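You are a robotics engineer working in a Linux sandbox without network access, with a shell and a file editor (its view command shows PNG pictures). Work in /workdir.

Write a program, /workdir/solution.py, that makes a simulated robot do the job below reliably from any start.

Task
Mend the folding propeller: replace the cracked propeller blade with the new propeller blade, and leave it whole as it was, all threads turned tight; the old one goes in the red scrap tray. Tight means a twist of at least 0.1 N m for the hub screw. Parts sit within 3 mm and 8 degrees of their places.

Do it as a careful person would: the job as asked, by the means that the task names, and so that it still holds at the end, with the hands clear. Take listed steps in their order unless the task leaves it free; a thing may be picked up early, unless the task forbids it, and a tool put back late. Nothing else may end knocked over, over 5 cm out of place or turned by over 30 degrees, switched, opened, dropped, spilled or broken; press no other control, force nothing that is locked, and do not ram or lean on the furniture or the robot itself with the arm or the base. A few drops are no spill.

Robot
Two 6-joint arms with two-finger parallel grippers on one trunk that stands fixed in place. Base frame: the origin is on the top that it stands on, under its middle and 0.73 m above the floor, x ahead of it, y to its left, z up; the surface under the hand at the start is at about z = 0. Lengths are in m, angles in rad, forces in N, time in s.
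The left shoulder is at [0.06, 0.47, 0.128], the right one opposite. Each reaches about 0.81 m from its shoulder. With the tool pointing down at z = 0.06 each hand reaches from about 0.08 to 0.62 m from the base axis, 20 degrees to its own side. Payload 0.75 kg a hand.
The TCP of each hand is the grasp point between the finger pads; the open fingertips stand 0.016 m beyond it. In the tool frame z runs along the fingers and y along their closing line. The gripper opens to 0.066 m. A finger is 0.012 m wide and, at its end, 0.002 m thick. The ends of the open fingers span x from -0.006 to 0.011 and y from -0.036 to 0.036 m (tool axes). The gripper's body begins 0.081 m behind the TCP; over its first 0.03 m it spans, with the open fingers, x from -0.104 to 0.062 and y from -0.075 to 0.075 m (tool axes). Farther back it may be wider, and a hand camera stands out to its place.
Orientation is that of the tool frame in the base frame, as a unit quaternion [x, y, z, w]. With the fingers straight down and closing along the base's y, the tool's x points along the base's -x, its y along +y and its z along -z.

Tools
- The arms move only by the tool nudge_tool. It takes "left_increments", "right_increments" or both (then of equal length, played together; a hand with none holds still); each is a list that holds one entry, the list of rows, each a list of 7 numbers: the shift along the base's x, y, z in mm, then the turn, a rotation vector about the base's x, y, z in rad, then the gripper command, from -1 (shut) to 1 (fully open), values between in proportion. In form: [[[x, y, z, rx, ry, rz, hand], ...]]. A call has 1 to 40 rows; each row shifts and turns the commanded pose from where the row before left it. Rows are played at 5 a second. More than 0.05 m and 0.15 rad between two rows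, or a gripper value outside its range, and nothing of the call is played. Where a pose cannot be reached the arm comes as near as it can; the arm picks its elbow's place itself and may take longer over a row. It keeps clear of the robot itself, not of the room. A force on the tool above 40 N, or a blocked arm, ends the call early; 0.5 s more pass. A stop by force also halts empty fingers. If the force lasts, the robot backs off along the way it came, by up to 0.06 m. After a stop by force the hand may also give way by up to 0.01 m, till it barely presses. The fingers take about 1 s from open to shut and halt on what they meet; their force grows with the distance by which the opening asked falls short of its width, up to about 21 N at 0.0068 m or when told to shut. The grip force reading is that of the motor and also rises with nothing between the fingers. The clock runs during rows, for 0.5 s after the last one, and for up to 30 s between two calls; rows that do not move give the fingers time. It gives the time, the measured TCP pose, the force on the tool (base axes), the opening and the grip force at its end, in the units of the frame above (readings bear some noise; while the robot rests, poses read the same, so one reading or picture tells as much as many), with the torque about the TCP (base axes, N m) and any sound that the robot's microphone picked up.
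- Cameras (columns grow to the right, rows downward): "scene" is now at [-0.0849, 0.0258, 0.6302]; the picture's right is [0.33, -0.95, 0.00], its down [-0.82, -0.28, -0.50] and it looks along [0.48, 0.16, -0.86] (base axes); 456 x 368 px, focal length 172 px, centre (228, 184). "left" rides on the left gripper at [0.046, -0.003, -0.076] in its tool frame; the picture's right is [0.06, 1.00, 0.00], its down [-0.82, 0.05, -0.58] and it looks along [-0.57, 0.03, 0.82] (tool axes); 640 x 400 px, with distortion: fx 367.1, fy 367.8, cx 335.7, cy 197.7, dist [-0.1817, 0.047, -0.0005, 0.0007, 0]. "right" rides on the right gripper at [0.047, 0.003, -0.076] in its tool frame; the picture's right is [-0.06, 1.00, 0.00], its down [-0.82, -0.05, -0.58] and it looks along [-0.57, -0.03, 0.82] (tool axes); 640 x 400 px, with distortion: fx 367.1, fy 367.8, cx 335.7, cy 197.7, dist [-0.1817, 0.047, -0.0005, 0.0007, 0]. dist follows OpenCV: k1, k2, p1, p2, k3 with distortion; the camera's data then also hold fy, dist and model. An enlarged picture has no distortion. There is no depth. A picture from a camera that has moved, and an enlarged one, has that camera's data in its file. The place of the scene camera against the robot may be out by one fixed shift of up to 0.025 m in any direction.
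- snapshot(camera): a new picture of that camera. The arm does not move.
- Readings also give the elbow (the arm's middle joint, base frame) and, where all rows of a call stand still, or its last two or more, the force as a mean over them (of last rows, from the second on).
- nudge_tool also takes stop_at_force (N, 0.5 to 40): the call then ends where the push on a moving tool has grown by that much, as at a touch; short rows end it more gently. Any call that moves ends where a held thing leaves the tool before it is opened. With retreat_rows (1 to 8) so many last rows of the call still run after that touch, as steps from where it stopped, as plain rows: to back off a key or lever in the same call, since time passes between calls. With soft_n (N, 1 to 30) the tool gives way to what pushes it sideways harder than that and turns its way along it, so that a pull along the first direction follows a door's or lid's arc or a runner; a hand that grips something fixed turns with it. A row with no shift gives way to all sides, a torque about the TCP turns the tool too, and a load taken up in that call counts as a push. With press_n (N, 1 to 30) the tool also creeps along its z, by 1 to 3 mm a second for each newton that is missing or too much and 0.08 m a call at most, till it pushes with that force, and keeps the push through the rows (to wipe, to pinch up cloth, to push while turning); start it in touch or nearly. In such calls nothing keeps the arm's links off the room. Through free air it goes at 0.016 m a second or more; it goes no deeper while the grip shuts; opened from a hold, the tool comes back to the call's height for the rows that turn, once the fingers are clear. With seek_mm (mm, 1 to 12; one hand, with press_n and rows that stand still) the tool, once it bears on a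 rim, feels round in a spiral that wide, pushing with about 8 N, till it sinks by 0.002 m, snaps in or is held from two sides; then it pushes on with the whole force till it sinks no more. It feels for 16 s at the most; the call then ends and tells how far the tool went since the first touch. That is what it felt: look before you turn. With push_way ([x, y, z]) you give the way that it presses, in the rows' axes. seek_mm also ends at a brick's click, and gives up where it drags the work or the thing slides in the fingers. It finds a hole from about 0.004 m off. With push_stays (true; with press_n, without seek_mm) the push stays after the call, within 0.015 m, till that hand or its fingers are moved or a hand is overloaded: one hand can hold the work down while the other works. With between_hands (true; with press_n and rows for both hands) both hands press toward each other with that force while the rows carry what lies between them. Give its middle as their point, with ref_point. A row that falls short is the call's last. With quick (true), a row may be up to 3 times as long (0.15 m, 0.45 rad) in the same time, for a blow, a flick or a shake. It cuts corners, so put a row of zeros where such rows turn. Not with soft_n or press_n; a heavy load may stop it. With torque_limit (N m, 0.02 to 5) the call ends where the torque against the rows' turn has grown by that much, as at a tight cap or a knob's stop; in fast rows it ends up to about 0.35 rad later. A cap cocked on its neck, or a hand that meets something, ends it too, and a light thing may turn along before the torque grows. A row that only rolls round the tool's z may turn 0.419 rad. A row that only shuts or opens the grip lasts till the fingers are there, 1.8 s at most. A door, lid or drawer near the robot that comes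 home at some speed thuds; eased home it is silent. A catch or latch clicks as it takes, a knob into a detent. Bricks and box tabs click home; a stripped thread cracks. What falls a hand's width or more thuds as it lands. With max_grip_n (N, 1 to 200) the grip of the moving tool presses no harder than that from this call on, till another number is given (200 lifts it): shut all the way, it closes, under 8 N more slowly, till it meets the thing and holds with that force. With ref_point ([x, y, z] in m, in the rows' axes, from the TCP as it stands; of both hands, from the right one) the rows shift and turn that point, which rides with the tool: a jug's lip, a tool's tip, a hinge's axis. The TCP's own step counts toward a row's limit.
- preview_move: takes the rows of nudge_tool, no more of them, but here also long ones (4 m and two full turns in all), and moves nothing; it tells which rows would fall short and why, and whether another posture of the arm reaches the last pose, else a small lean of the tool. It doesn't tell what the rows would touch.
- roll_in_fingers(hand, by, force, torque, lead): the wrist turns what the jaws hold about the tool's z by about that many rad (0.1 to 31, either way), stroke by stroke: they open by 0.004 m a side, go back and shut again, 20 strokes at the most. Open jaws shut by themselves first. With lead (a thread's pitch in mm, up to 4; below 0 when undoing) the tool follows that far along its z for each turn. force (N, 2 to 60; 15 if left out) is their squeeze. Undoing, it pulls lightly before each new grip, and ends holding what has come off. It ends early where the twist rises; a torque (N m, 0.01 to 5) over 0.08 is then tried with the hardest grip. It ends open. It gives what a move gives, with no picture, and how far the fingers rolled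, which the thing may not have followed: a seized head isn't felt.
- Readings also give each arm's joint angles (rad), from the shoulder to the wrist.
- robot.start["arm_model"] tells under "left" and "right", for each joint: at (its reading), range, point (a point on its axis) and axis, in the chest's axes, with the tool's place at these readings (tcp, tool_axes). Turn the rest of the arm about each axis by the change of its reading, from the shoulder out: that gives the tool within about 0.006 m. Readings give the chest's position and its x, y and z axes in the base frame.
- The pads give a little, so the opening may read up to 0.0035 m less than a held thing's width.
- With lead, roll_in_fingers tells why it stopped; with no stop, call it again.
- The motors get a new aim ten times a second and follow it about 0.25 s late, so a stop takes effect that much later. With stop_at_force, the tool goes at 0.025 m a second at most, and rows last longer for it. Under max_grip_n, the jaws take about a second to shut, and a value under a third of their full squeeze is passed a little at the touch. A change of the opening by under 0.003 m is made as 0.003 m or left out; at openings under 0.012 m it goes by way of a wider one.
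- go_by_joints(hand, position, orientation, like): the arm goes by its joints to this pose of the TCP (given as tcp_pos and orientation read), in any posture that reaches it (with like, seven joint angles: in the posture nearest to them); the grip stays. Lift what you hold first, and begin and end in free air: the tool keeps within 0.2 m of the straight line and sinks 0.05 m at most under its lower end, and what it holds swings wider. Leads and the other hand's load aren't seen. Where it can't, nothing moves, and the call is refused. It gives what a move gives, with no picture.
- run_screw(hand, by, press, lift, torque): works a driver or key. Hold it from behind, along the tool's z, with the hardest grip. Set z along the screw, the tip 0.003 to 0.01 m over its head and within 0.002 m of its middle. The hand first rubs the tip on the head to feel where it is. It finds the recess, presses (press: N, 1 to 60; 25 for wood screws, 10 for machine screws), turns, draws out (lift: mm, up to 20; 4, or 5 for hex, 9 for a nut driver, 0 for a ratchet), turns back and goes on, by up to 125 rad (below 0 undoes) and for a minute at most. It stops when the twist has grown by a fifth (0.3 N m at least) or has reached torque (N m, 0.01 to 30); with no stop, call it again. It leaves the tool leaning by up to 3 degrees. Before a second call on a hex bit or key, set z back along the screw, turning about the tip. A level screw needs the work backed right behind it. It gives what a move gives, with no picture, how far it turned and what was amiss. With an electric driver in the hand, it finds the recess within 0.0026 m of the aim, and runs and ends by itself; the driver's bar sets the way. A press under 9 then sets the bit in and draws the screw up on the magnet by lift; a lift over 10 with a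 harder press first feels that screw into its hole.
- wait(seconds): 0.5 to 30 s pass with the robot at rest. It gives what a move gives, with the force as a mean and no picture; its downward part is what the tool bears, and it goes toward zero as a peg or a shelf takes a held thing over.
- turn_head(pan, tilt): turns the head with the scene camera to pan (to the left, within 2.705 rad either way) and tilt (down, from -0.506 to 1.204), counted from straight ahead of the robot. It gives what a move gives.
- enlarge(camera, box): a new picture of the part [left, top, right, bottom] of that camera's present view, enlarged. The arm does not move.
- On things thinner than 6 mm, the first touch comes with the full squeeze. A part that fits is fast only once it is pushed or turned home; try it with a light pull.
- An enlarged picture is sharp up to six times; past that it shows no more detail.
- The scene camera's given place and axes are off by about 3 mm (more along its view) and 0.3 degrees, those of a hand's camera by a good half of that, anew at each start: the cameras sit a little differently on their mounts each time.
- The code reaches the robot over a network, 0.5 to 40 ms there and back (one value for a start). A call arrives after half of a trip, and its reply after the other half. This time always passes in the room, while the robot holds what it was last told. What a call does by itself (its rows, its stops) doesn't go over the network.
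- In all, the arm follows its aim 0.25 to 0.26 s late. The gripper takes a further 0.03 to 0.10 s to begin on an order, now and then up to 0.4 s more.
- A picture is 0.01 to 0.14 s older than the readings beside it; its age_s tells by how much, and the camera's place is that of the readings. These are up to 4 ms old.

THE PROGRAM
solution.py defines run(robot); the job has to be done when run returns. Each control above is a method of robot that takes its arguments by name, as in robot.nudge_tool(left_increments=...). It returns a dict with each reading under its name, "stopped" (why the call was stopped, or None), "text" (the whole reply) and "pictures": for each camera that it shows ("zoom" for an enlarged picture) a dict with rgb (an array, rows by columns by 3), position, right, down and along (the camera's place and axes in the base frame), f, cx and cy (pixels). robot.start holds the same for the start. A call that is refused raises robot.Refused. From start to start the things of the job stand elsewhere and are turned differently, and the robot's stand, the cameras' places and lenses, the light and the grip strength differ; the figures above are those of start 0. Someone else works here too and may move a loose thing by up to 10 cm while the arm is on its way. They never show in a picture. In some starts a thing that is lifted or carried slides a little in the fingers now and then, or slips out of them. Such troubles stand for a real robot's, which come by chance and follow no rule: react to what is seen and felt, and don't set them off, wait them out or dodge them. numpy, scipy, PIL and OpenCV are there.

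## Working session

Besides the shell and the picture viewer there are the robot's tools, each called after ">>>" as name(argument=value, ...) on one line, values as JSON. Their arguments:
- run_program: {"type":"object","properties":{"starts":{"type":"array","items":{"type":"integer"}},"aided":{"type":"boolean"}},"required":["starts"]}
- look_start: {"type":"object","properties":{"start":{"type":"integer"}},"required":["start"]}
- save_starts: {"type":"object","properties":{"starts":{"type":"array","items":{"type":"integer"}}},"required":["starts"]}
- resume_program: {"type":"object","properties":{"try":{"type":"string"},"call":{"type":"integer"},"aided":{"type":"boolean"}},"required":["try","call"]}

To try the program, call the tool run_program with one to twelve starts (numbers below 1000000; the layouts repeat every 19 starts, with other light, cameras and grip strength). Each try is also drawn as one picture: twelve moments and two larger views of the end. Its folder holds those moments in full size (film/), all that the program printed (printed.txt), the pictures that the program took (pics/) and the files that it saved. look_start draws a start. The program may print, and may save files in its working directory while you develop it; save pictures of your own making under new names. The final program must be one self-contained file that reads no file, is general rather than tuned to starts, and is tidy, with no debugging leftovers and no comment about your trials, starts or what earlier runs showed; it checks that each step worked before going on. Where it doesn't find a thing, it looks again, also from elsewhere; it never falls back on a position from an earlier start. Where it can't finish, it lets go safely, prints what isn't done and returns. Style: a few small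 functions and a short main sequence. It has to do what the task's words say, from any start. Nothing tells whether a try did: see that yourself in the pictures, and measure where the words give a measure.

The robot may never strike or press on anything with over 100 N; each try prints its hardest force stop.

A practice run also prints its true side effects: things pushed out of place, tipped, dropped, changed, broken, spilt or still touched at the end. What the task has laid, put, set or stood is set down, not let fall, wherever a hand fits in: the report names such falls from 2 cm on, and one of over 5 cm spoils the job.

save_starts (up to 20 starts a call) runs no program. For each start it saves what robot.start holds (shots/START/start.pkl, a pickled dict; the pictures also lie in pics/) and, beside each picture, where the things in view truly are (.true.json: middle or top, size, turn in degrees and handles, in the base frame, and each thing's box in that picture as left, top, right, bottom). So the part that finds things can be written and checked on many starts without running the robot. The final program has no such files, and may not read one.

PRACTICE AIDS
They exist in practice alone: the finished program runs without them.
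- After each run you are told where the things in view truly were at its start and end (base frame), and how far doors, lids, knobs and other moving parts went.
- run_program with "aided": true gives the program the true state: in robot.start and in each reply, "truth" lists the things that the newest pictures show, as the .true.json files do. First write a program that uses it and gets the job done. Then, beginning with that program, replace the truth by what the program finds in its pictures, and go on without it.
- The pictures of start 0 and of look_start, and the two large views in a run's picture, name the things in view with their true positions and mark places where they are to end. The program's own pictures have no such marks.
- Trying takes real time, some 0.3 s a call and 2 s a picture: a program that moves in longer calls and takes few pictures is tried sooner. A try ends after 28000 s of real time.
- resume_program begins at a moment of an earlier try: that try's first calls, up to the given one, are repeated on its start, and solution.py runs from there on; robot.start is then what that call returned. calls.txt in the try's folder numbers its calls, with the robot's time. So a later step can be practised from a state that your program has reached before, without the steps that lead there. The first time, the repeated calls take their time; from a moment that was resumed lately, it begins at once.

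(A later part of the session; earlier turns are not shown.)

```bash
cd /workdir; sed -n 328,582p job.py
```

```text
def parking_spots(bench, part):
    """Bare places for a round part, the best first: in easy reach of the right arm, out of the way of the blades."""
    room, spots = clearance(bench), grid(np.arange(100, 560, 10), np.arange(-480, -130, 10), [0])
    reach = norm(spots[:, :2] - bench.right.pivots[0, :2], axis=1)
    merit = (np.minimum(room(spots), 60) - .04 * np.abs(reach - 380)) * (reach > 280)
    for other, distance in ((bench.jig, 150), (bench.cap, 100)):
        merit[norm(spots - other.pose[:3, 3] * [1, 1, 0], axis=1) < distance] = 0
    yaw = yaw_of(bench.jig.pose @ part.seat)
    return np.reshape([flat(*spots[i], yaw) for i in np.argsort(-merit) if merit[i] > 30], (-1, 4, 4))


def block_corners(bench):
    """Places for the plate on the screw block, with the hand clear of what stands behind it.

    There the screws hang beside the block; on the mat they stand on their tips and may topple.
    """
    block, arm, lookout = bench.block, bench.right, down(*apply(bench.jig.pose, (60, -90, SAFE_Z)))
    views = [overview(bench)]
    if not bench.holder(bench.plate) and arm.plan(lookout) is not None:
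        arm.opening = FULL_OPEN
        travel(arm, lookout)
        views.append(arm.look().without(bench.uprights()))
    place, score = find(views, block.marks, bench.jig.pose[:2, 3], 220)
    print('locate block %.2f' % score, pr(minus(place, np.eye(4))))  #D
    block.put(place, lying(6, .06))
    views = [*views[1:], bench.head.look(place[:3, 3], 300).without(bench.uprights())]
    if score < .7 or not any([fit(view, block, least=.3) for view in views]):
        return np.zeros((0, 4, 4))
    room, lines = clearance(bench), [grid(np.r_[0:600:4], [block.pose[1, 3] + y], [0]) for y in (-80, 0, 80)]
    mat_end = min(line[room(line) > 0, 0].max(initial=0) for line in lines)
    depth = lambda corner: apply(corner @ PLATE_GRIPS[0].pose, HAND_BODY)[:, 0].max()
    corners = sorted((block.pose @ corner for corner in BLOCK_CORNERS), key=depth)
    print('mat end', mat_end, [int(depth(corner)) for corner in corners])  #D
    return np.reshape([corner for corner in corners
                       if depth(corner) < mat_end + 55 and norm((corner - bench.cap.pose)[:2, 3]) > 62], (-1, 4, 4))


def relay_spots(bench, elbow_room=16):
    """Bare places for a blade, the best first; the elbow room is what its aerofoil needs to each side."""
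    room, turns = clearance(bench), np.array([flat(0, 0, 0, yaw) for yaw in np.radians(np.arange(-180, 180, 15))])
    spots = np.concatenate([pose(place) @ turns for place in grid(np.r_[140:420:8], np.r_[-240:140:16], [0])])
    axis = np.stack([spots[:, :3, 3] + x * spots[:, :3, 0] for x in range(0, 169, 21)])
    margin = (room(axis) - np.c_[[22, 14, 16, 16, elbow_room, elbow_room, 14, 10, 4]]).min(0)
    merit = np.minimum(margin, 25) - .15 * norm(axis[0] - (235, 0, 0), axis=1)
    return spots[[i for i in np.argsort(-merit) if margin[i] > 8]]


def tray_spots(bench):
    return np.array([bench.tray.pose @ flat(0, 0, 4, turn) @ pose((-78, 0, 0)) for turn in (0, np.pi)])


def blade_grips(blade):
    """The grips that suit a blade where it is; up by the hub the hand has to stay nearly upright."""
    lean = .3 if blade.pose[2, 3] > 50 else .7
    return [RING_GRIP] if blade.parent else [grip for grip in blade.grips if -(blade.pose @ grip.pose)[2, 2] > np.cos(lean)]


def ways_to_take(bench, thing, margin):
    """The arms and grips by which a thing can be had."""
    if bench.holder(thing):
        return [(thing.parent, thing.grip)]
    grips, arms = (blade_grips(thing), bench.arms) if thing.outlines is BLADE else (thing.grips, [bench.right])
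    return ((arm, grip) for grip in grips for arm in arms if can_take(bench, arm, thing.pose[None], grip, margin))


# ---------------------------------------------------------------- taking, putting down, fitting

def check_hold(bench, thing):
    if not bench.holder(thing):
        raise Mishap(f'the {thing.name} has left the fingers')


def approach(bench, arm, thing, grip):
    """Goes down to a thing while watching it, until the open fingers stand round it."""
    hand = lambda height=0: above(thing.pose @ grip.pose, height)
    park(*(other for other in bench.arms if other is not arm))
    arm.opening = FULL_OPEN
    travel(arm, hand())
    for height, width in ((None, None), (55, None), (22, 95)):
        if height:
            arm.opening = grip.width + (12 if width else 30)
            arm.go(hand(height))
        if not thing.parent:
            bench.belief.fade(thing.slot, 1, np.multiply(lying(3, .03), [1, 1, 0, 0, 0, 1]))
        if not sight(bench, arm, thing, apply(hand(), (0, 0, 12)) if width else None, width):
            raise Mishap(f'the {thing.name} is not where it was')
    arm.go(hand(6), 8)
    arm.trim(hand(5), 1.5, tries=2)
    arm.press(hand())


def take(bench, arm, thing, grip):
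    """Grips a thing and lifts it."""
    if bench.holder(thing):
        return
    approach(bench, arm, thing, grip)
    hand = lambda: thing.pose @ grip.pose
    if abs(arm.pose[2, 3] - hand()[2, 3]) > 1.2:
        arm.trim(hand(), 1, tries=1)
    show(arm, 'at', hand())  #D
    if not -4 < arm.jaws(0) - grip.width < 1.2:
        show(arm, 'missed', hand())  #D
        arm.jaws(grip.width + 12)
        raise Mishap(f'the fingers missed the {thing.name}')
    show(arm, 'shut', hand())  #D
    home, local = (thing.local, lying(1, .02), thing.parent), inv(arm.pose) @ thing.pose
    local[1, 3] -= apply(local @ grip.pose, (0, 0, 0))[1]
    thing.put(local, (1, .4, 1, .01, .02, .03), arm)
    thing.grip, top = grip, above(arm.pose, grip.lift)
    arm.go(top, 4)
    show(arm, 'up', top)  #D
    check_hold(bench, thing)
    if arm.pose[2, 3] < top[2, 3] - grip.lift / 2:
        arm.press(arm.pose)
        arm.jaws(grip.width + 12)
        thing.put(*home)
        raise Mishap(f'the {thing.name} does not come free')
    rise(arm)
    check_hold(bench, thing)


def watch_tip(blade):
    """Measures a held blade by its tip; gives the rest of that picture if the tip shows."""
    view = blade.parent.look(apply(blade.pose, (135, 0, 0)), 110)
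    return fit(view, blade, AEROFOIL, .35) and view.without([apply(blade.pose, AEROFOIL[0][0])])


def examine(bench, thing):
    """Measures how a thing sits in the fingers: it may have slid, and a blade may droop."""
    check_hold(bench, thing)
    arm, tip_in_view = thing.parent, thing.grip is RING_GRIP
    thing.put(thing.local, (2, .4, 2, .008, .1 if tip_in_view else .04, .04), arm)
    if thing.outlines is BLADE and not (tip_in_view and watch_tip(thing)):
        sight(bench, arm, thing)
    sight(bench, arm, thing, apply(arm.pose, (0, 0, 12)), 95)
    print('in hand', thing.name, pr(minus(inv(thing.local), thing.grip.pose)), 'gap %.1f' % arm.gap, st(thing.name[-5:]))  #D


def watch_support(bench, thing, support):
    """Measures what a held thing is to be laid on; tells whether it shows."""
    support.put(support.pose, lying(4, .03))
    held = apply(thing.pose, np.vstack([hull for hull, _ in thing.outlines]))
    return fit(thing.parent.look().without([held, *bench.uprights()]), support, least=.2)


def set_down(bench, thing, place, support=None):
    """Carries a held thing to a place on the mat or on a support and lets go of it there."""
    arm, base = thing.parent, lambda: support.pose if support else pose()
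    local, doubt = inv(base()) @ place, 0
    hand = lambda height: above(base() @ local, height) @ inv(thing.local)
    travel(arm, hand(0))
    if support is bench.tray and agreement(table_view(bench), support) < .7:
        raise Mishap(f'the {support.name} is not where it was')
    if support:
        watch_support(bench, thing, support)
    arm.go(hand(30))
    examine(bench, thing)
    if support is bench.block and not watch_support(bench, thing, support):
        doubt = np.array([0, 0, 4, .05, .05, 0])
    arm.go(hand(12), 8)
    arm.trim(hand(9), 2.5, tries=2)
    arm.press(hand(-1.5), 3)
    show(arm, 'set', hand(0))  #D
    check_hold(bench, thing)
    if thing.pose[2, 3] > place[2, 3] + 8:
        raise Mishap(f'the place for the {thing.name} is not free')
    arm.jaws(thing.grip.width + 9)
    thing.put(flat(*thing.pose[:2, 3], place[2, 3], yaw_of(thing.pose)), np.add(lying(3, .04), doubt))
    arm.go(above(arm.pose, 25), 6)
    rise(arm)
    if support is bench.block: print('ON BLOCK', on_block(), st('hub plate'), st('hub screw'))  #D


def carry(bench, thing, places, support=None):
    """Takes a thing to the first of these places that an arm can; tells whether there is one."""
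    for margin in (2, 1):
        for arm, grip in ways_to_take(bench, thing, margin):
            for place in workable(bench, arm, places, grip, margin):
                print('carry', thing.name, arm.side, pr(minus(grip.pose, down(0, 0, 0))), 'to', pr(minus(place, np.eye(4))))  #D
                take(bench, arm, thing, grip)
                set_down(bench, thing, place, support)
                return True
    return False


def put_aside(bench, part):
    if part is bench.plate and carry(bench, part, block_corners(bench), bench.block):
        return
    if not carry(bench, part, relay_spots(bench) if part.outlines is BLADE else parking_spots(bench, part)):
        raise Failure(f'there is no room in reach for the {part.name}')


def hand_over(bench, blade, takers):
    """Lays a blade where one of these arms can have it with its grip; tells whether there is such a place."""
    spots = relay_spots(bench)
    for margin in (2, 1):
        for (taker, next_grip), (arm, grip) in product(takers, ways_to_take(bench, blade, margin)):
            for spot in workable(bench, arm, spots[taker.may_reach(spots @ next_grip.pose)], grip, margin):
                if can_take(bench, taker, spot[None], next_grip, margin):
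                    print('hand over', blade.name, arm.side, BLADE_GRIPS.index(grip), 'to', pr(minus(spot, np.eye(4))), taker.side, BLADE_GRIPS.index(next_grip))  #D
                    take(bench, arm, blade, grip)
                    set_down(bench, blade, spot)
                    return True
    return False


def tipping(spot, grip, side):
    """The hand's way down to where a blade stands on its edge, and sideways to tip it over."""
    T = spot @ pose(turn=(-.35 * side, 0, 0)) @ grip.pose
    return [overhead(T)] + [pose(side * sweep * spot[:3, 1] + (0, 0, height)) @ T
                            for sweep, height in ((0, 30), (0, 13), (6.5, 23), (38, 23))]


def shift_on_edge(bench, blade, side=1):
    """Moves a blade by its aerofoil, which stands up on its edge in the squeeze; tells whether an arm can.

    Tipped toward its y side the blade lies as before, tipped the other way it is turned over.
    """
    spots, obstacles = relay_spots(bench, 40), bench.obstacles()
    for grip, arm in product(EDGE_GRIPS[side], bench.arms):
        near = arm.may_reach(spots @ grip.pose) & can_take(bench, arm, blade.pose[None], grip)
        for path in (tipping(spot, grip, side) for spot in spots[near]):
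            if arm.plan(*path, margin=2) is not None and not any(hand_hits(T, obstacles) for T in path):
                print('on edge', blade.name, arm.side, EDGE_GRIPS[side].index(grip), 'to', pr(minus(path[2] @ inv(grip.pose), np.eye(4))), side)  #D
                approach(bench, arm, blade, grip)
                arm.jaws(0)
                arm.press(above(blade.pose @ grip.pose, 12))
                arm.jaws(0)
                show(arm, 'edge', blade.pose @ grip.pose); print(st('blade', True, arm.side))  #D
                arm.go(above(arm.pose, 20), 4)
                travel(arm, path[0])
                arm.go(path[1])
                arm.press(path[2], 4)
                show(arm, 'edge down', path[2]); print(st('blade', True, arm.side))  #D
                arm.jaws(arm.gap + 13)
                for T in path[3:]:
                    arm.go(T, 3)
                blade.fallen = True
                search(bench, blade)
                return True
    return False


def ring_rolls(bench, blade):
    """Measures from several sides how far the ring of a blade on the mat is rolled."""
    for angle, arm in product((1.57, -1.57, 1, -1, 2.15, -2.15), bench.arms):
        lookout = flat(*blade.pose[:2, 3], 0, yaw_of(blade.pose) + angle) @ down(-170, 0, SAFE_Z)
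        if arm.plan(lookout) is not None:
            park(*(other for other in bench.arms if other is not arm))
            travel(arm, lookout)
            blade.put(flat(*blade.pose[:2, 3], 0, yaw_of(blade.pose)), lying(4, .03))
            if fit(arm.look(apply(blade.pose, (50, 0, 0)), 230).without(bench.uprights()), blade, LOOSE_BLADE, .25):
                level = blade.pose
                blade.put(level @ pose(turn=(-.04, 0, 0)), (1, 1, 1.5, .3, .02, 0))
                view = arm.look(apply(level, (0, 0, 8)), 70).without(bench.uprights())
```

```bash
cd /workdir; sed -n 1,420p core.py
```

```text
"""Mend the folding propeller.  Lengths are in mm, angles in rad, poses are 4 x 4 matrices."""
from copy import copy
from functools import cached_property, lru_cache
from itertools import islice, product
from types import SimpleNamespace

import cv2
import numpy as np
from numpy.linalg import inv, norm, solve
from scipy.linalg import block_diag
from scipy.ndimage import map_coordinates, maximum_filter1d
from scipy.spatial.transform import Rotation


class Failure(Exception):
    """A step did not work and cannot be retried."""


class Mishap(Failure):
    """A step did not work, but may when tried again."""


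# ---------------------------------------------------------------- geometry

def pose(place=(0, 0, 0), turn=(0, 0, 0)):
    T = np.eye(4)
    T[:3, :3] = Rotation.from_rotvec(turn).as_matrix()
    T[:3, 3] = place
    return T


def frame(place, axes):
    return pose(place, Rotation.from_matrix(np.transpose(axes)).as_rotvec())


def flat(x, y, z=0, yaw=0):
    return pose((x, y, z), (0, 0, yaw))


def down(x, y, z, yaw=0, pitch=0):
    """A tool pose with the fingers down; the camera looks along the yaw."""
    return flat(x, y, z, yaw) @ pose(turn=(0, np.pi + pitch, 0))


def above(T, height):
    return flat(0, 0, height) @ T


def apply(T, points):
    return np.asarray(points, float) @ T[:3, :3].T + T[:3, 3]


def minus(A, B):
    """The shift and the turn, in base axes, that take B to A."""
    return np.r_[A[:3, 3] - B[:3, 3], Rotation.from_matrix(A[:3, :3] @ B[:3, :3].T).as_rotvec()]


def plus(T, step):
    moved = pose(turn=step[3:]) @ T
    moved[:3, 3] = T[:3, 3] + step[:3]
    return moved


def yaw_of(T):
    return np.arctan2(T[1, 0], T[0, 0])


def wrap(angle):
    return (angle + np.pi) % (2 * np.pi) - np.pi


def adjoint(T):
    """Turns small motions in T's own axes into twists about the base origin."""
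    R = T[:3, :3]
    return np.block([[R, np.cross(T[:3, 3], R.T).T], [np.zeros((3, 3)), R]])


def lathe(profile, x=0, y=0, n=48):
    angle = np.arange(n) * 2 * np.pi / n
    return np.vstack([np.c_[x + r * np.cos(angle), y + r * np.sin(angle), np.full(n, z)] for r, z in profile])


def grid(xs, ys, zs):
    return np.array([(x, y, z) for x in xs for y in ys for z in zs], float)


# ---------------------------------------------------------------- what is known of poses

class Belief:
    """One Kalman filter over the errors of the arms, the cameras and the things."""

    def __init__(self):
        self.cov = np.zeros((0, 0))
        self.members = []

    def enrol(self, member, sigma):
        member.slot = np.arange(len(sigma)) + len(self.cov)
        self.cov = block_diag(self.cov, np.diag(np.square(sigma)))
        self.members.append(member)

    def fade(self, slot, keep, sigma):
        self.cov[slot] *= keep
        self.cov[:, slot] *= keep
        self.cov[slot, slot] += np.square(sigma)

    def correct(self, step):
        for member in self.members:
            member.correct(step[member.slot])


class Body:
    """A rigid thing whose uncertain pose rides on a parent: the table, an arm or another body."""

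    def __init__(self, belief, name='', outlines=(), marks=(), seat=None, grips=(), rests=(pose(),), hints=()):
        self.belief, self.name, self.outlines, self.marks, self.hints = belief, name, outlines, marks, hints
        self.seat, self.grips, self.rests = seat, grips, rests
        self.grip, self.parent, self.local, self.found, self.fallen = None, None, pose(), False, False
        belief.enrol(self, np.zeros(6))

    def put(self, local, sigma, parent=None):
        self.parent, self.local, self.found = parent, local, True
        self.belief.fade(self.slot, 0, sigma)

    def correct(self, step):
        self.local = self.local @ pose(step[:3], step[3:])

    @property
    def pose(self):
        return self.parent.pose @ self.local if self.parent else self.local

    def twists(self):
        G = self.parent.twists() if self.parent else np.zeros((6, len(self.belief.cov)))
        G[:, self.slot] = adjoint(self.pose)
        return G


def lying(shift, turn):
    """The uncertainty of a thing that rests on a level surface."""
    return shift, shift, .3, .002, .002, turn


# ---------------------------------------------------------------- pictures

MAT_COLOUR = np.array([.285, .385, .33])
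EDGE_CHANNELS = dict(light=(1, 1, 1), dark=(-1, -1, -1), any=(1, 1, 1), orange=(.7, 0, -4),
                     red=(2, -2, 0), blue=(0, -4, 4), not_blue=(0, 4, -4), solid=(5, -6, 1), slate=(8, -4, -4))


def white_balance(rgb):
    """Channel gains that give the green mat its usual colour."""
    pixels = rgb.reshape(-1, 3) + 1.
    mat = np.median(pixels[(pixels[:, 1] > 1.12 * pixels[:, 0]) & (pixels[:, 1] > pixels[:, 2])], axis=0)
    return MAT_COLOUR * mat.sum() / mat


class View:
    """A picture and the camera body that took it."""

    def __init__(self, picture, eye, gains):
        self.eye, self.dist = eye, picture.get('dist')
        self.focal = np.array([picture['f'], picture.get('fy', picture['f'])])
        self.centre = np.array([picture['cx'], picture['cy']]) - .5
        self.image = cv2.GaussianBlur((picture['rgb'] * gains).astype(np.float32), (0, 0), .7)
        self.size = np.array(self.image.shape[1::-1])
        self.clear = np.zeros(self.image.shape[:2], np.uint8)
        self.clear[2:-2, 2:-2] = 1

    def without(self, hulls):
        """The same view with the parts behind these hulls left out."""
        view = copy(self)
        view.clear = self.clear.copy()
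        for hull in hulls:
            cv2.fillPoly(view.clear, [self.pixels(self.rim(hull)[0], 1.3).astype(np.int32)], 0)
        return view

    def frozen(self):
        """The same view, which stays valid after the camera has moved."""
        view = copy(self)
        view.eye = SimpleNamespace(pose=self.eye.pose)
        return view

    def pixels(self, P, limit=2.):
        """Pixels of points that are given in the camera's axes."""
        x = P[..., :2] / np.maximum(P[..., 2:], 1)
        if self.dist is not None:
            k1, k2, p1, p2, _ = self.dist
            a, b = x[..., :1], x[..., 1:]
            r2 = np.minimum(a * a + b * b, limit ** 2)
            skew = np.concatenate([2 * p1 * a * b + p2 * (r2 + 2 * a * a), p1 * (r2 + 2 * b * b) + 2 * p2 * a * b], -1)
            x = x * (1 + k1 * r2 + k2 * r2 * r2) + skew
        return x * self.focal + self.centre

    def project(self, points):
        return self.pixels(apply(inv(self.eye.pose), points))

    def shows(self, u):
        return map_coordinates(self.clear, [u[..., 1], u[..., 0]], order=0) > 0

    def rim(self, hull, step=5):
        """Points along the silhouette of a convex hull, and its tangents, in the camera's axes."""
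        P = apply(inv(self.eye.pose), hull)
        P[:, 2] = np.maximum(P[:, 2], 5)
        u = (P[:, :2] / P[:, 2:] * self.focal).astype(np.float32)
        ring = cv2.convexHull(u, returnPoints=False).ravel()
        length = norm(u[np.roll(ring, -1)] - u[ring], axis=1) + 1e-6
        ends = np.cumsum(length)
        count = int(np.clip(ends[-1] / step, 12, 400))
        along = (np.arange(count) + .5) * ends[-1] / count
        i = np.searchsorted(ends, along)
        A, B, w = P[ring[i]], P[np.roll(ring, -1)[i]], ((ends[i] - along) / length[i])[:, None]
        w = w / A[:, 2:] / (w / A[:, 2:] + (1 - w) / B[:, 2:])
        return A * w + B * (1 - w), B - A

    def outline(self, hull):
        """The visible silhouette: its points in space, their pixels and their outward normals."""
        P, tangent = self.rim(hull)
        u = self.pixels(P)
        t = self.pixels(P + 1e-4 * tangent) - u
        t /= norm(t, axis=1, keepdims=True) + 1e-12
        seen = self.shows(u)
        return apply(self.eye.pose, P[seen]), u[seen], np.c_[t[:, 1], -t[:, 0]][seen]

    @cached_property
    def channels(self):
        level = cv2.blur(self.image.sum(2), (41, 41)) + 60
        return {name: self.image @ np.float32(mix) / level for name, mix in EDGE_CHANNELS.items()}

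    @cached_property
    def colours(self):
        """How much each pixel looks like each colour, from 0 to 1."""
        level = self.image.sum(2)
        r, g, b = np.moveaxis(self.image, 2, 0) / (level + 15)
        mat = np.clip(np.minimum((g - r - .03) / .04, (g - b) / .025), .01, 1)
        slate = np.clip((.06 - np.hypot(g - r, b - g - .01)) / .025, 0, 1)
        grey = np.clip(np.minimum(.07 - np.abs(r - g), .09 - b + g) / .03, 0, 1)
        orange = np.minimum((r - g - .06) / .08, (g - b - .04) / .05)
        blue = (b - g - .02) / .04
        beige = np.minimum((r - b - .005) / .03, (.16 - r + b) / .06)
        tone = level * cv2.blur(mat, (101, 101)) / cv2.blur(level * mat + .01, (101, 101))
        mid_tone = np.clip(np.minimum((tone - .42) / .1, (1.4 - tone) / .2), 0, 1)
        raw = dict(mat=mat, slate=slate, mid_tone=mid_tone, not_slate=1 - slate * (1 + mid_tone) / 2,
                   orange=orange, not_orange=1 - orange, red=np.minimum((r - g - .12) / .1, (.13 - g + b) / .05),
                   blue=blue, grey=grey, white=np.minimum((tone - 1.05) / .15, grey),
                   ground=np.maximum(np.maximum(mat, blue), .6 * grey),
                   rather_warm=np.maximum((r - b - .07) / .06, .6), rather_pale=np.maximum(beige, .6))
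        return {name: np.float32(np.clip(value, 0, 1)) for name, value in raw.items()}

    def circles(self, centres, radii, n):
        """The log of the brightness at n points of level circles round each centre."""
        u = self.project(np.reshape(centres, (-1, 1, 3)) + lathe([(r, 0) for r in radii], n=n))
        level = map_coordinates(self.image.sum(2), [u[..., 1], u[..., 0]], order=1, mode='nearest')
        return np.log(level + 30).reshape(-1, len(radii), n)

    def edges(self, channel, u, normal, reach):
        """The strongest fitting edge along each normal, and whether there is one."""
        s = np.arange(-reach - 1, reach + 1.01, .5)
        line = u[:, None] + s[:, None] * normal[:, None]
        profile = map_coordinates(self.channels[channel], [line[..., 1], line[..., 0]], order=1, mode='nearest')
        drop, s = (profile[:, :-4] - profile[:, 4:]) * self.shows(line[:, 2:-2]), s[2:-2]
        if channel == 'any':
            drop = np.abs(drop)
        k = np.clip((drop * (1 - .4 * (s / reach) ** 2)).argmax(1), 1, len(s) - 2)
        a, b, c = (drop[np.arange(len(u)), k + i] for i in (-1, 0, 1))
        offset = s[k] + .5 * np.clip(.5 * (a - c) / np.minimum(a - 2 * b + c, -1e-9), -1, 1)
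        return offset, (b > .04) & (np.abs(s[k]) < reach - .6)

    def best_shift(self, outlines, radius):
        """The shift in pixels at which the outlines lie best on the picture's edges."""
        step = max(1, radius // 30)
        shifts = np.arange(-radius, radius + 1, step)
        score = np.zeros((len(shifts), len(shifts)))
        for channel in {channel for _, channel in outlines}:
            slope = np.array(np.gradient(cv2.GaussianBlur(self.channels[channel], (0, 0), .7 * step + .3)))
            slope *= self.clear / (norm(slope, axis=0) + .02 / step)
            gy, gx = np.pad(slope, ((0, 0), (radius, radius), (radius, radius)))
            for hull in (hull for hull, name in outlines if name == channel):
                _, u, normal = self.outline(hull)
                for (x, y), (nx, ny) in zip(np.round(u).astype(int), normal):
                    window = np.s_[y:y + 2 * radius + 1:step, x:x + 2 * radius + 1:step]
                    drop = -gx[window] * nx - gy[window] * ny
                    score += (drop if channel == 'any' else np.maximum(drop, 0)) ** 4
        row, column = np.unravel_index(score.argmax(), score.shape)
        return np.array([shifts[column], shifts[row]])


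def placed(body, outlines):
    return [(apply(body.pose, hull), channel) for hull, channel in outlines]


def pixel_slopes(view, points):
    """How the pixels of points move with a twist about the base origin: n x 2 x 6."""
    u = view.project(points)
    slope = np.stack([(view.project(points + 1e-3 * axis) - u) / 1e-3 for axis in np.eye(3)], -1)
    return np.concatenate([slope, np.cross(points[:, None], slope)], -1)


def fit(view, body, outlines=None, least=.4):
    """Corrects the belief so that the body's outlines match the picture; tells whether they do."""
    belief, outlines = body.belief, outlines or body.outlines
    total, share = np.zeros(len(belief.cov)), 0
    middle = apply(body.pose, [np.vstack([hull for hull, _ in outlines]).mean(0)])
    slope = pixel_slopes(view, middle)[0] @ (body.twists() - view.eye.twists())
    radius = int(min(3 * np.sqrt(np.diag(slope @ belief.cov @ slope.T).max()) + 4, 110))
    shift = view.best_shift(placed(body, outlines), radius)
    pixel = max(.6, .25 * view.focal[0] / norm(middle - view.eye.pose[:3, 3]))
    for reach in [r for r in (20, 14, 9) if r < radius / 3] + [max(r, 2 + pixel) for r in (6, 4, 3, 2.5)]:
        found, count = [], 0
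        for hull, channel in placed(body, outlines):
            points, u, normal = view.outline(hull)
            offset, good = view.edges(channel, u + shift, normal, reach)
            found.append(np.c_[points, normal, offset + normal @ shift][good])
            count += len(u)
        found = np.vstack(found)
        if len(found) < 8:
            share = 0
            break
        A = np.einsum('ni,nij->nj', found[:, 3:5], pixel_slopes(view, found[:, :3]))
        G = body.twists() - view.eye.twists()
        spread, wanted = G @ belief.cov @ G.T, found[:, 5] + A @ G @ total
        miss, shift = found[:, 5] - found[:, 3:5] @ shift, np.zeros(2)
        for scale in np.geomspace(reach, max(reach / 6, .6, pixel / 2), 8):
            weight = (1 + (miss / scale) ** 2) ** -2 / pixel ** 2 * min(.5, 30 / len(found))
            info = A.T @ (A * weight[:, None])
            gain = belief.cov @ G.T @ inv(np.eye(6) + info @ spread)
            step = gain @ A.T @ (weight * wanted)
            miss = wanted - A @ G @ step
        belief.correct(step - total)
        total, share = step, np.sum(np.abs(miss) < .4 + pixel) / count
    if share >= least:
        belief.cov -= gain @ info @ G @ belief.cov
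        belief.cov = (belief.cov + belief.cov.T) / 2
    else:
        belief.correct(-total)
    return share >= least


def chart(views, xs, ys, z):
    """A function that maps a colour on a level plane, as the mean of the views; what none shows counts as half."""
    plane = np.dstack([*np.meshgrid(xs, ys, indexing='ij'), np.full((len(xs), len(ys)), z)])
    pixels = [view.project(plane).astype(np.float32) for view in views]
    seen = [cv2.remap(view.clear, u, None, cv2.INTER_NEAREST) for view, u in zip(views, pixels)]

    @lru_cache(None)
    def colour_map(colour):
        total = sum(cv2.remap(view.colours[colour], u, None, cv2.INTER_LINEAR) * shown for view, u, shown in zip(views, pixels, seen))
        return (total + .005) / (sum(seen) + np.float32(.01))
    return colour_map


def find(views, marks, centre, radius, yaws=np.arange(-np.pi, np.pi, .035), rests=(pose(),), cell=2):
    """Searches a square for a thing's colour marks, in each way that it may rest; gives the best pose and its score."""
    margin = int(max(norm(points, axis=1).max() for points, _ in marks) / cell) + 1
    side = 2 * int(radius / cell) + 1
    offsets = (np.arange(side + 2 * margin) - margin - side // 2) * cell
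    xs, ys = centre[0] + offsets, centre[1] + offsets
    level = lru_cache(None)(lambda k: chart(views, xs, ys, k * cell))
    best, best_score = pose(), 0
    for rest, yaw in product(rests, yaws):
        T, score = flat(0, 0, 0, yaw) @ rest, 1
        for points, colour in marks:
            cells = np.round(apply(T, points) / cell).astype(int) + (margin, margin, 0)
            score = score * sum(level(k)(colour)[i:i + side, j:j + side] for i, j, k in cells) / len(cells)
        i, j = np.unravel_index(score.argmax(), score.shape)
        if score[i, j] > best_score:
            best, best_score = flat(xs[i + margin], ys[j + margin]) @ T, score[i, j]
    return best, best_score


def camera_pose(picture):
    return frame(1000 * np.array(picture['position']), [picture[k] for k in ('right', 'down', 'along')])


def zoom_box(view, point, width):
    """The part of a full view that spans so many mm around a point."""
    half = width / 2 * view.focal[0] / norm(point - view.eye.pose[:3, 3]) * view.size / view.size[0]
    half = half * np.clip(half[0], view.size[0] / 12, view.size[0] / 2) / half[0]
    middle = np.clip(view.project(point), half, view.size - half)
    return [int(a) for a in np.r_[middle - half, middle + half]]


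class Head:
    """The scene camera."""

    def __init__(self, robot, belief):
        self.robot, self.eye = robot, Body(belief)
        robot.turn_head(pan=0, tilt=.95)
        picture = self.robot.snapshot(camera='scene')['pictures']['scene']
        self.eye.put(camera_pose(picture), (14, 14, 14, .006, .006, .006))
        self.gains = white_balance(picture['rgb'])
        self.wide = View(picture, self.eye, self.gains)

    def look(self, point, width):
        picture = self.robot.enlarge(camera='scene', box=zoom_box(self.wide, point, width))['pictures']['zoom']
        return View(picture, self.eye, self.gains)


# ---------------------------------------------------------------- arms

JOINTS = [0, 1, 3, 4, 5, 6]
SAG, FRICTION_BAND = np.array([[0, -10, -8, 0, 2, 0], [1.8, 12, 9, 2.6, 3, 2]]) / 1000
JITTER = np.array([.7, 1.5, 1.5, 1, 1, 1]) / 1000
OFFSET_SIGMA = np.array([.035, .025, .025, .04, .05, .04])
FLEX_SIGMA = np.array([2, 3, 3, 4, 5, 4]) / 1000
FULL_OPEN = 66
JOINT_MARGIN = np.array([.02, .1, .2, .1, .08, .05])
STRAIGHT_ELBOW, STRAIGHT_WRIST, WRIST = .45, .25, np.array([0, 0, -200, 1])


def finger(gap, side, length, margin=0):
    """The hull of one finger, in the tool's axes, from its tip back by so many mm."""
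    return np.vstack([grid((-1.3 - .3 * back - margin, 9 + .185 * back + margin),
                           side * (gap / 2 + np.array([.07 * back - margin, 1.6 + .4 * back + margin])),
                           [16 - back]) for back in (0, length)])


class Arm:
    """One arm.  q is what the motors read and offset what lies between q and the links.

    A joint rests where its aim is q + sag, and moves once the aim is a friction band beyond that.
    """
```

```bash
cd /workdir; sed -n 420,660p core.py; diff <(sed -n '/^def stroke/,/^# ------.*the steps/p' job_v8.py) /dev/null | sed 's/^< //' | head -90
```

```text
    """

    def __init__(self, robot, belief, side):
        self.robot, self.belief, self.side = robot, belief, side
        model, chest = robot.start['arm_model'][side], np.array(robot.start['chest position'])
        self.zero, self.limits = np.array(model['at'])[JOINTS], np.array(model['range'])[JOINTS]
        self.pivots = 1000 * (np.array(model['point'])[JOINTS] + chest)
        self.axes = np.array([axis / norm(axis) for axis in np.array(model['axis'])[JOINTS]])
        self.tool = frame(1000 * (model['tcp'] + chest), model['tool_axes'])
        self.error, self.sag, self.band, self.opening, self.heard = np.zeros(12), SAG, FRICTION_BAND, FULL_OPEN, ''
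        belief.enrol(self, np.r_[OFFSET_SIGMA, FLEX_SIGMA])
        self.take(robot.start)
        self.aim, self.q_seen, self.lost = self.q + self.sag, self.q, True
        picture = robot.start['pictures'][side]
        self.eye, self.gains = Body(belief), white_balance(picture['rgb'])
        self.eye.put(inv(self.pose) @ camera_pose(picture), np.zeros(6), self)
        self.wide = View(picture, self.eye, self.gains)
        self.limits[2, 0], self.limits[4, 0] = STRAIGHT_ELBOW, STRAIGHT_WRIST
        self.limit_swing()

    def limit_swing(self):
        """Finds how far the shoulder may swing toward the trunk."""
        free, blocked = self.q[0], 2.
        for _ in range(8):
            swing = (free + blocked) / 2
            rows = self.rows([np.r_[angle, self.q[1:]] for angle in np.linspace(self.q[0], swing, 6)], [FULL_OPEN] * 6)
            if 'every row is in reach' in self.robot.preview_move(**{self.side + '_increments': [rows]}):
                free = swing
            else:
                blocked = swing
        self.limits[0, 1] = free

    def forward(self, q):
        """The tool pose at these joint angles, and each joint's twist."""
        T, twists = np.eye(4), []
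        for pivot, axis, angle in zip(self.pivots, self.axes, q - self.zero):
            way = T[:3, :3] @ axis
            twists.append(np.r_[np.cross(apply(T, pivot), way), way])
            T = T @ pose(pivot, axis * angle) @ pose(-pivot)
        return T @ self.tool, np.transpose(twists)

    def jacobian(self, q, point=(0, 0, 0)):
        T, J = self.forward(q)
        T = T @ pose(point)
        return T, np.vstack([J[:3] + np.cross(J[3:].T, T[:3, 3]).T, J[3:]])

    def inverse(self, T, q):
        scale = np.repeat([.001, 1], 3)
        for _ in range(40):
            now, J = self.jacobian(q)
            miss, J = minus(T, now) * scale, J * scale[:, None]
            if norm(miss) < 1e-6:
                break
            step = solve(J.T @ J + 1e-5 * np.eye(6), J.T @ miss)
            q = q + step / max(1, np.abs(step).max() / .3)
        return q

    def correct(self, step):
        self.error = self.error + step

    @property
    def offset(self):
        return self.error[:6] + self.error[6:]

    @property
    def pose(self):
        return self.forward(self.q + self.offset)[0]

    def twists(self):
        G = np.zeros((6, len(self.belief.cov)))
        G[:, self.slot] = np.tile(self.forward(self.q + self.offset)[1], 2)
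        return G

    def take(self, reply):
        self.reply, self.q = reply, np.array(reply[self.side + '_joint angles'])[JOINTS]
        self.gap, self.heard = 1000 * reply[self.side + '_finger_gap'], self.heard + str(reply.get('heard') or '')
        return reply

    def look(self, point=None, width=None, past_fingers=True):
        """A picture of the hand's camera, enlarged round a point if one is given."""
        self.take(self.robot.wait(seconds=.5))
        if point is None:
            picture = self.robot.snapshot(camera=self.side)['pictures'][self.side]
        else:
            picture = self.robot.enlarge(camera=self.side, box=zoom_box(self.wide, point, width))['pictures']['zoom']
        keep = np.exp(-norm((self.q - self.q_seen) * [1, 1, 1, 1, 1, .3]) / .5 - .02)
        self.belief.fade(self.slot[6:], keep, FLEX_SIGMA * np.sqrt(1 - keep ** 2))
        self.error[6:] *= keep
        self.q_seen = self.q
        fingers = [apply(self.pose, finger(self.gap, side, 72, .7)) for side in (-1, 1) if past_fingers]
        return View(picture, self.eye, self.gains).without(fingers)

    def rows(self, aims, openings):
        poses = [self.forward(aim)[0] for aim in [self.aim, *aims]]
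        return [[*map(float, minus(B, A)), float(np.clip(2 * opening / FULL_OPEN - 1, -1, 1))]
                for A, B, opening in zip(poses, poses[1:], openings)]

    def send(self, aims, openings=None, **options):
        """Plays a list of joint aims; gives the reason of an early stop, if any."""
        openings = openings or [self.opening] * len(aims)
        for i in range(0, len(aims), 40):
            rows = self.rows(aims[i:i + 40], openings[i:i + 40])
            reply = self.take(self.robot.nudge_tool(**{self.side + '_increments': [rows]}, **options))
            stop = reply['stopped'] or next((key for key in reply if 'out of reach' in key), None)
            self.aim, self.opening = aims[i:i + 40][-1], openings[i:i + 40][-1]
            if stop:
                self.aim, self.lost = self.q + self.sag, True
                return stop
        return None

    def sync(self):
        """Sets the aim by the joints, in free air, after which it is known exactly."""
        self.aim, self.lost = self.q + self.sag, False
        T = self.forward(self.aim)[0]
        self.take(self.robot.go_by_joints(hand=self.side, position=list(T[:3, 3] / 1000),
                                          orientation=list(Rotation.from_matrix(T[:3, :3]).as_quat()),
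                                          like=list(np.insert(self.aim, 2, 0))))

    def solve(self, T, q):
        return self.inverse(T, q + self.offset) - self.offset

    def plan(self, *path, margin=1.):
        """The joint angles at the end of a path of poses, or None where it is not in easy reach."""
        q, room = self.solve(path[0], np.array([.9, .2, 1.4, 0, 1.4, 0])), margin * JOINT_MARGIN
        q[5] = wrap(q[5])
        for T in path:
            q = self.solve(T, q)
            within = np.all((q > self.limits[:, 0] + room) & (q < self.limits[:, 1] - room))
            if not within or norm(minus(T, self.forward(q + self.offset)[0])) > .01:
                return None
        return q

    def may_reach(self, poses):
        """A quick first check of many poses, by the place of the wrist."""
        x, y, z = ((poses @ WRIST)[:, :3] - self.pivots[1]).T
        swing = np.arctan2(y, x) * self.axes[0, 2] - self.offset[0]
        distance = norm([x, y, z], axis=0)
        return (swing < self.limits[0, 1] - JOINT_MARGIN[0]) & (distance > 230) & (distance < 580)

    def play(self, qs, free=True):
        """Runs through joint angles and rests at the last; moves in free air teach the sag and the friction."""
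        start, way, aims = self.q, np.zeros(6), []
        for before, q in zip([start, *qs], qs):
            way = np.clip(way + (q - before) / .0006, -1, 1)
            aims.append(q + self.sag + way * self.band)
        jump = minus(self.forward(aims[0])[0], self.forward(self.aim)[0])
        lead_in = np.linspace(self.aim, aims[0], 2 * int(max(norm(jump[:3]) / 45, norm(jump[3:]) / .14)) + 2)[1:-1]
        stop = self.send([*lead_in, *aims, aims[-1], qs[-1] + self.sag])
        if free and not self.lost:
            miss = np.clip(qs[-1] - self.q, -.015, .015) * (np.abs(way) == 1) * [.4, .8, .8, .4, .4, .4]
            local = np.exp(-norm((self.q - start)[:3]) / .2) / 2
            self.sag = self.sag + miss * (1 - local)
            self.band = np.clip(self.band + miss * way * local, .3 * FRICTION_BAND, 2 * FRICTION_BAND)
        return stop

    def line(self, T, step):
        A, qs = self.pose, [self.q]
        way = minus(T, A)
        count = int(np.ceil(max(norm(way[:3]) / step, norm(way[3:]) / .1, 1)))
        for share in np.arange(1, count + 1) / count:
            qs.append(self.solve(plus(A, way * share), qs[-1]))
        return qs[1:]

    def go(self, T, step=25):
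        return self.play(self.line(T, step))

    def press(self, T, step=2):
        """Goes toward a pose that may lie beyond what the hand touches: each mm beyond makes about 0.75 N."""
        return self.play(self.line(T, step), free=False)

    def wiggle(self, size=3):
        """Circles the aim, which frees the joints from their friction and lets a part slide off a chamfer."""
        T = self.pose
        steps = [self.solve(flat(size * np.cos(a), size * np.sin(a)) @ T, self.q) - self.q for a in np.arange(8) * np.pi / 2]
        self.send([self.aim + step + np.sign(step) * self.band * .7 for step in steps] + [self.aim])

    def swing(self, T, step=30):
        """Goes to a pose in free air, at an even height and within the joints' limits."""
        q, height = self.plan(T, margin=.3), self.pose[2, 3]
        if q is None:
            raise Failure(f'the {self.side} arm cannot reach {T[:3, 3].round()}')
        poses = [self.forward(between)[0] for between in np.linspace(self.q, q, 9)]
        ways = np.array([minus(B, A) for A, B in zip(poses, poses[1:])])
        count = int(8 * max(norm(ways[:, :3], axis=1).max() / step, norm(ways[:, 3:], axis=1).max() / .11)) + 1
        qs = []
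        for between, z in zip(np.linspace(self.q, q, count + 1), np.linspace(height, T[2, 3], count + 1)):
            there = self.forward(between + self.offset)[0]
            qs.append(self.solve(above(there, max(z - there[2, 3], 0)), between))
        stop = self.play(qs[1:])
        if stop or np.abs(self.q - q).max() > .06:
            raise Mishap(f'the {self.side} arm was held up on its way: {stop}')

    def trim(self, T, slack=1., point=(0, 0, 0), tries=3):
        """Closes in on a pose, each time with the few joints that do so best; tells whether it got there."""
        weight = 1 / (slack * np.array([.4, .4, 1.3, .015, .015, .007]))
        subsets = [[j for j in range(6) if bits >> j & 1] for bits in range(1, 64)]
        for attempt in range(tries + 1):
            now, J = self.jacobian(self.q + self.offset, point)
            miss, J = minus(T @ pose(point), now) * weight, J * weight[:, None]
            if norm(miss) < 1.3 or attempt == tries or norm(miss[:3] / weight[:3]) > 15:
                return norm(miss) < 3
            options = []
            for use in subsets:
                step = np.zeros(6)
                step[use] = solve(J[:, use].T @ J[:, use] + np.eye(len(use)) / .03 ** 2, J[:, use].T @ miss)
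                cost = norm(miss - J @ step) ** 2 + norm(step / .03) ** 2 + norm((J * JITTER)[:, use]) ** 2
                options.append((cost, tuple(step)))
            self.play([self.q + min(options)[1]])

    def roll(self, *moves, rate=.14, **options):
        """Turns the last joint alone through pairs of angle and opening."""
        aims, openings = [self.aim], []
        for angle, opening in moves:
            count = max(1, int(np.ceil(abs(angle) / rate)))
            aims += [aims[-1] + np.eye(6)[5] * angle * i / count for i in range(1, count + 1)]
            openings += [opening] * count
        return self.send(aims[1:], openings, **options)

    def jaws(self, opening, **options):
        self.send([self.aim], [opening], **options)
        return self.gap
1,88d0
def stroke_ends(bench, screw, way):
    """The tool's roll at the start and the end of a stroke: the boss and the wrist's range limit it."""
    arm = bench.right
    room = arm.limits[5] + [.06, -.06] - arm.plan(screw_grip(bench, screw, 0), margin=-1)[5]
    return np.clip([-SWEEP, SWEEP], *room)[::way]


def watch_screw(bench, screw):
    """Measures the angle of a screw's cross; gives roughly how far its head stands above the plate."""
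    plate = bench.plate
    view = bench.right.look(apply(plate.pose, (.7 * screw.x, 0, 8)), 60)
    LOUD[0] = 0  #D
    fit(view, plate, least=.2)
    LOUD[0] = 1  #D
    centres = grid([screw.x], np.arange(-1.5, 1.6, .1), np.arange(6, 16.5, .15))
    likeness = head_likeness(view, apply(plate.pose, centres))
    best = centres[likeness.argmax()]
    notches, face = view.circles(apply(plate.pose, best), (3.1, 3.7), 120)[0]
    wave = np.tanh(np.abs(notches - face) / .25) @ np.exp(4j * np.arange(120) * np.pi / 60)
    screw.angle, screw.likeness = np.angle(wave) / 4, .6 * screw.likeness + .4 * likeness.max()
    dump(bench, view, screw.x, best, wave); TRUE[0] += ' L%.2f' % likeness.max()  #D
    return best[2] - 8


def reach_screw(bench, screw, way):
    """Brings the open fingers down round a screw's head."""
    arm = bench.right
    hand = lambda extra, roll=0: screw_grip(bench, screw, max(screw.out - 2, .5) + extra, roll)
    arm.jaws(SCREW_GAP)
    travel(arm, hand(0))
    fit(arm.look(), bench.jig, BASE + moved(PLATE_SEAT, PLATE), .25)
    for extra in (24, 11):
        arm.go(hand(extra))
        sight(bench, arm, bench.plate, apply(bench.plate.pose, (0, 0, 10)), 75)
    arm.go(hand(1), 4)
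    arm.trim(hand(1))
    arm.go(hand(1, stroke_ends(bench, screw, way)[0]))
    watch_screw(bench, screw)


def stroke(bench, screw, way, press=0):
    """Rolls a screw's head once between the fingers, clockwise if the way is 1; tells whether it followed.

    With a press, in mm, the fingertips bear on the plate, which takes the load off the head while it turns.
    """
    arm, before, (first, last) = bench.right, screw.angle, stroke_ends(bench, screw, way)
    start = screw_grip(bench, screw, -press or max(screw.out - 2, .7), first)
    if norm(minus(start, arm.pose) * [1, 1, .7, 20, 20, 20]) > 1:
        arm.play(arm.line(start, 25), free=not press)
    was = minus(arm.pose, start)  #D
    sweep = last - first
    if arm.roll((0, 0), (sweep, 0), (0, 0), (0, SCREW_GAP), (-sweep, SCREW_GAP), (0, SCREW_GAP), rate=.4):
        reach_screw(bench, screw, way)
    height, likely = watch_screw(bench, screw), .55 * abs(sweep)
    turned = likely + wrap(4 * (way * (before - screw.angle) - likely)) / 4
    screw.out -= way * turned / (2 * np.pi)
    screw.out += np.clip(np.clip(screw.out, height - 2.2, height + 2.2) - screw.out, -.2, .2)
    print('  s', screw.x, way, 'out %.2f h %.1f sh %.2f' % (screw.out, height, turned / abs(sweep)), 'P%g' % press, was[:3].round(1), minus(arm.pose, start)[:3].round(1), TRUE[0], 'F%.0f' % arm.reply['right_wrist_force'][2])  #D
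    return turned > .3 * abs(sweep)


def undo(bench, screw):
    """Runs a screw out of its thread; it stays standing in the plate."""
    screw.out, stalls = min(screw.out, THREAD - .7), 0
    reach_screw(bench, screw, -1)
    for _ in range(100):
        stiff = screw.out < .15 or stalls > 0 and screw.out < 2
        stalls = 0 if stroke(bench, screw, -1, stiff * min(2 + 3 * stalls, 11)) else stalls + 1
        if screw.out > THREAD + .35:
            return
    raise Failure('a hub screw does not come out')


def tighten(bench, screw):
    """Runs a screw down and on past its seat, until the fingers slip round it however hard they bear on the plate."""
    stalls = 0
    reach_screw(bench, screw, 1)
    for _ in range(100):
        followed = stroke(bench, screw, 1, (screw.out < .45 or stalls > 0) * min(2 + 3 * stalls, 8))
        stalls = 0 if followed or screw.out > 2.5 else stalls + 1
        if screw.likeness < .42:
            raise Failure('a hub screw is not in its hole')
        if stalls >= (3 if screw.out < -PAST_SEAT else 7):
            return
    raise Failure('a hub screw does not go in')


# ---------------------------------------------------------------- the steps
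```

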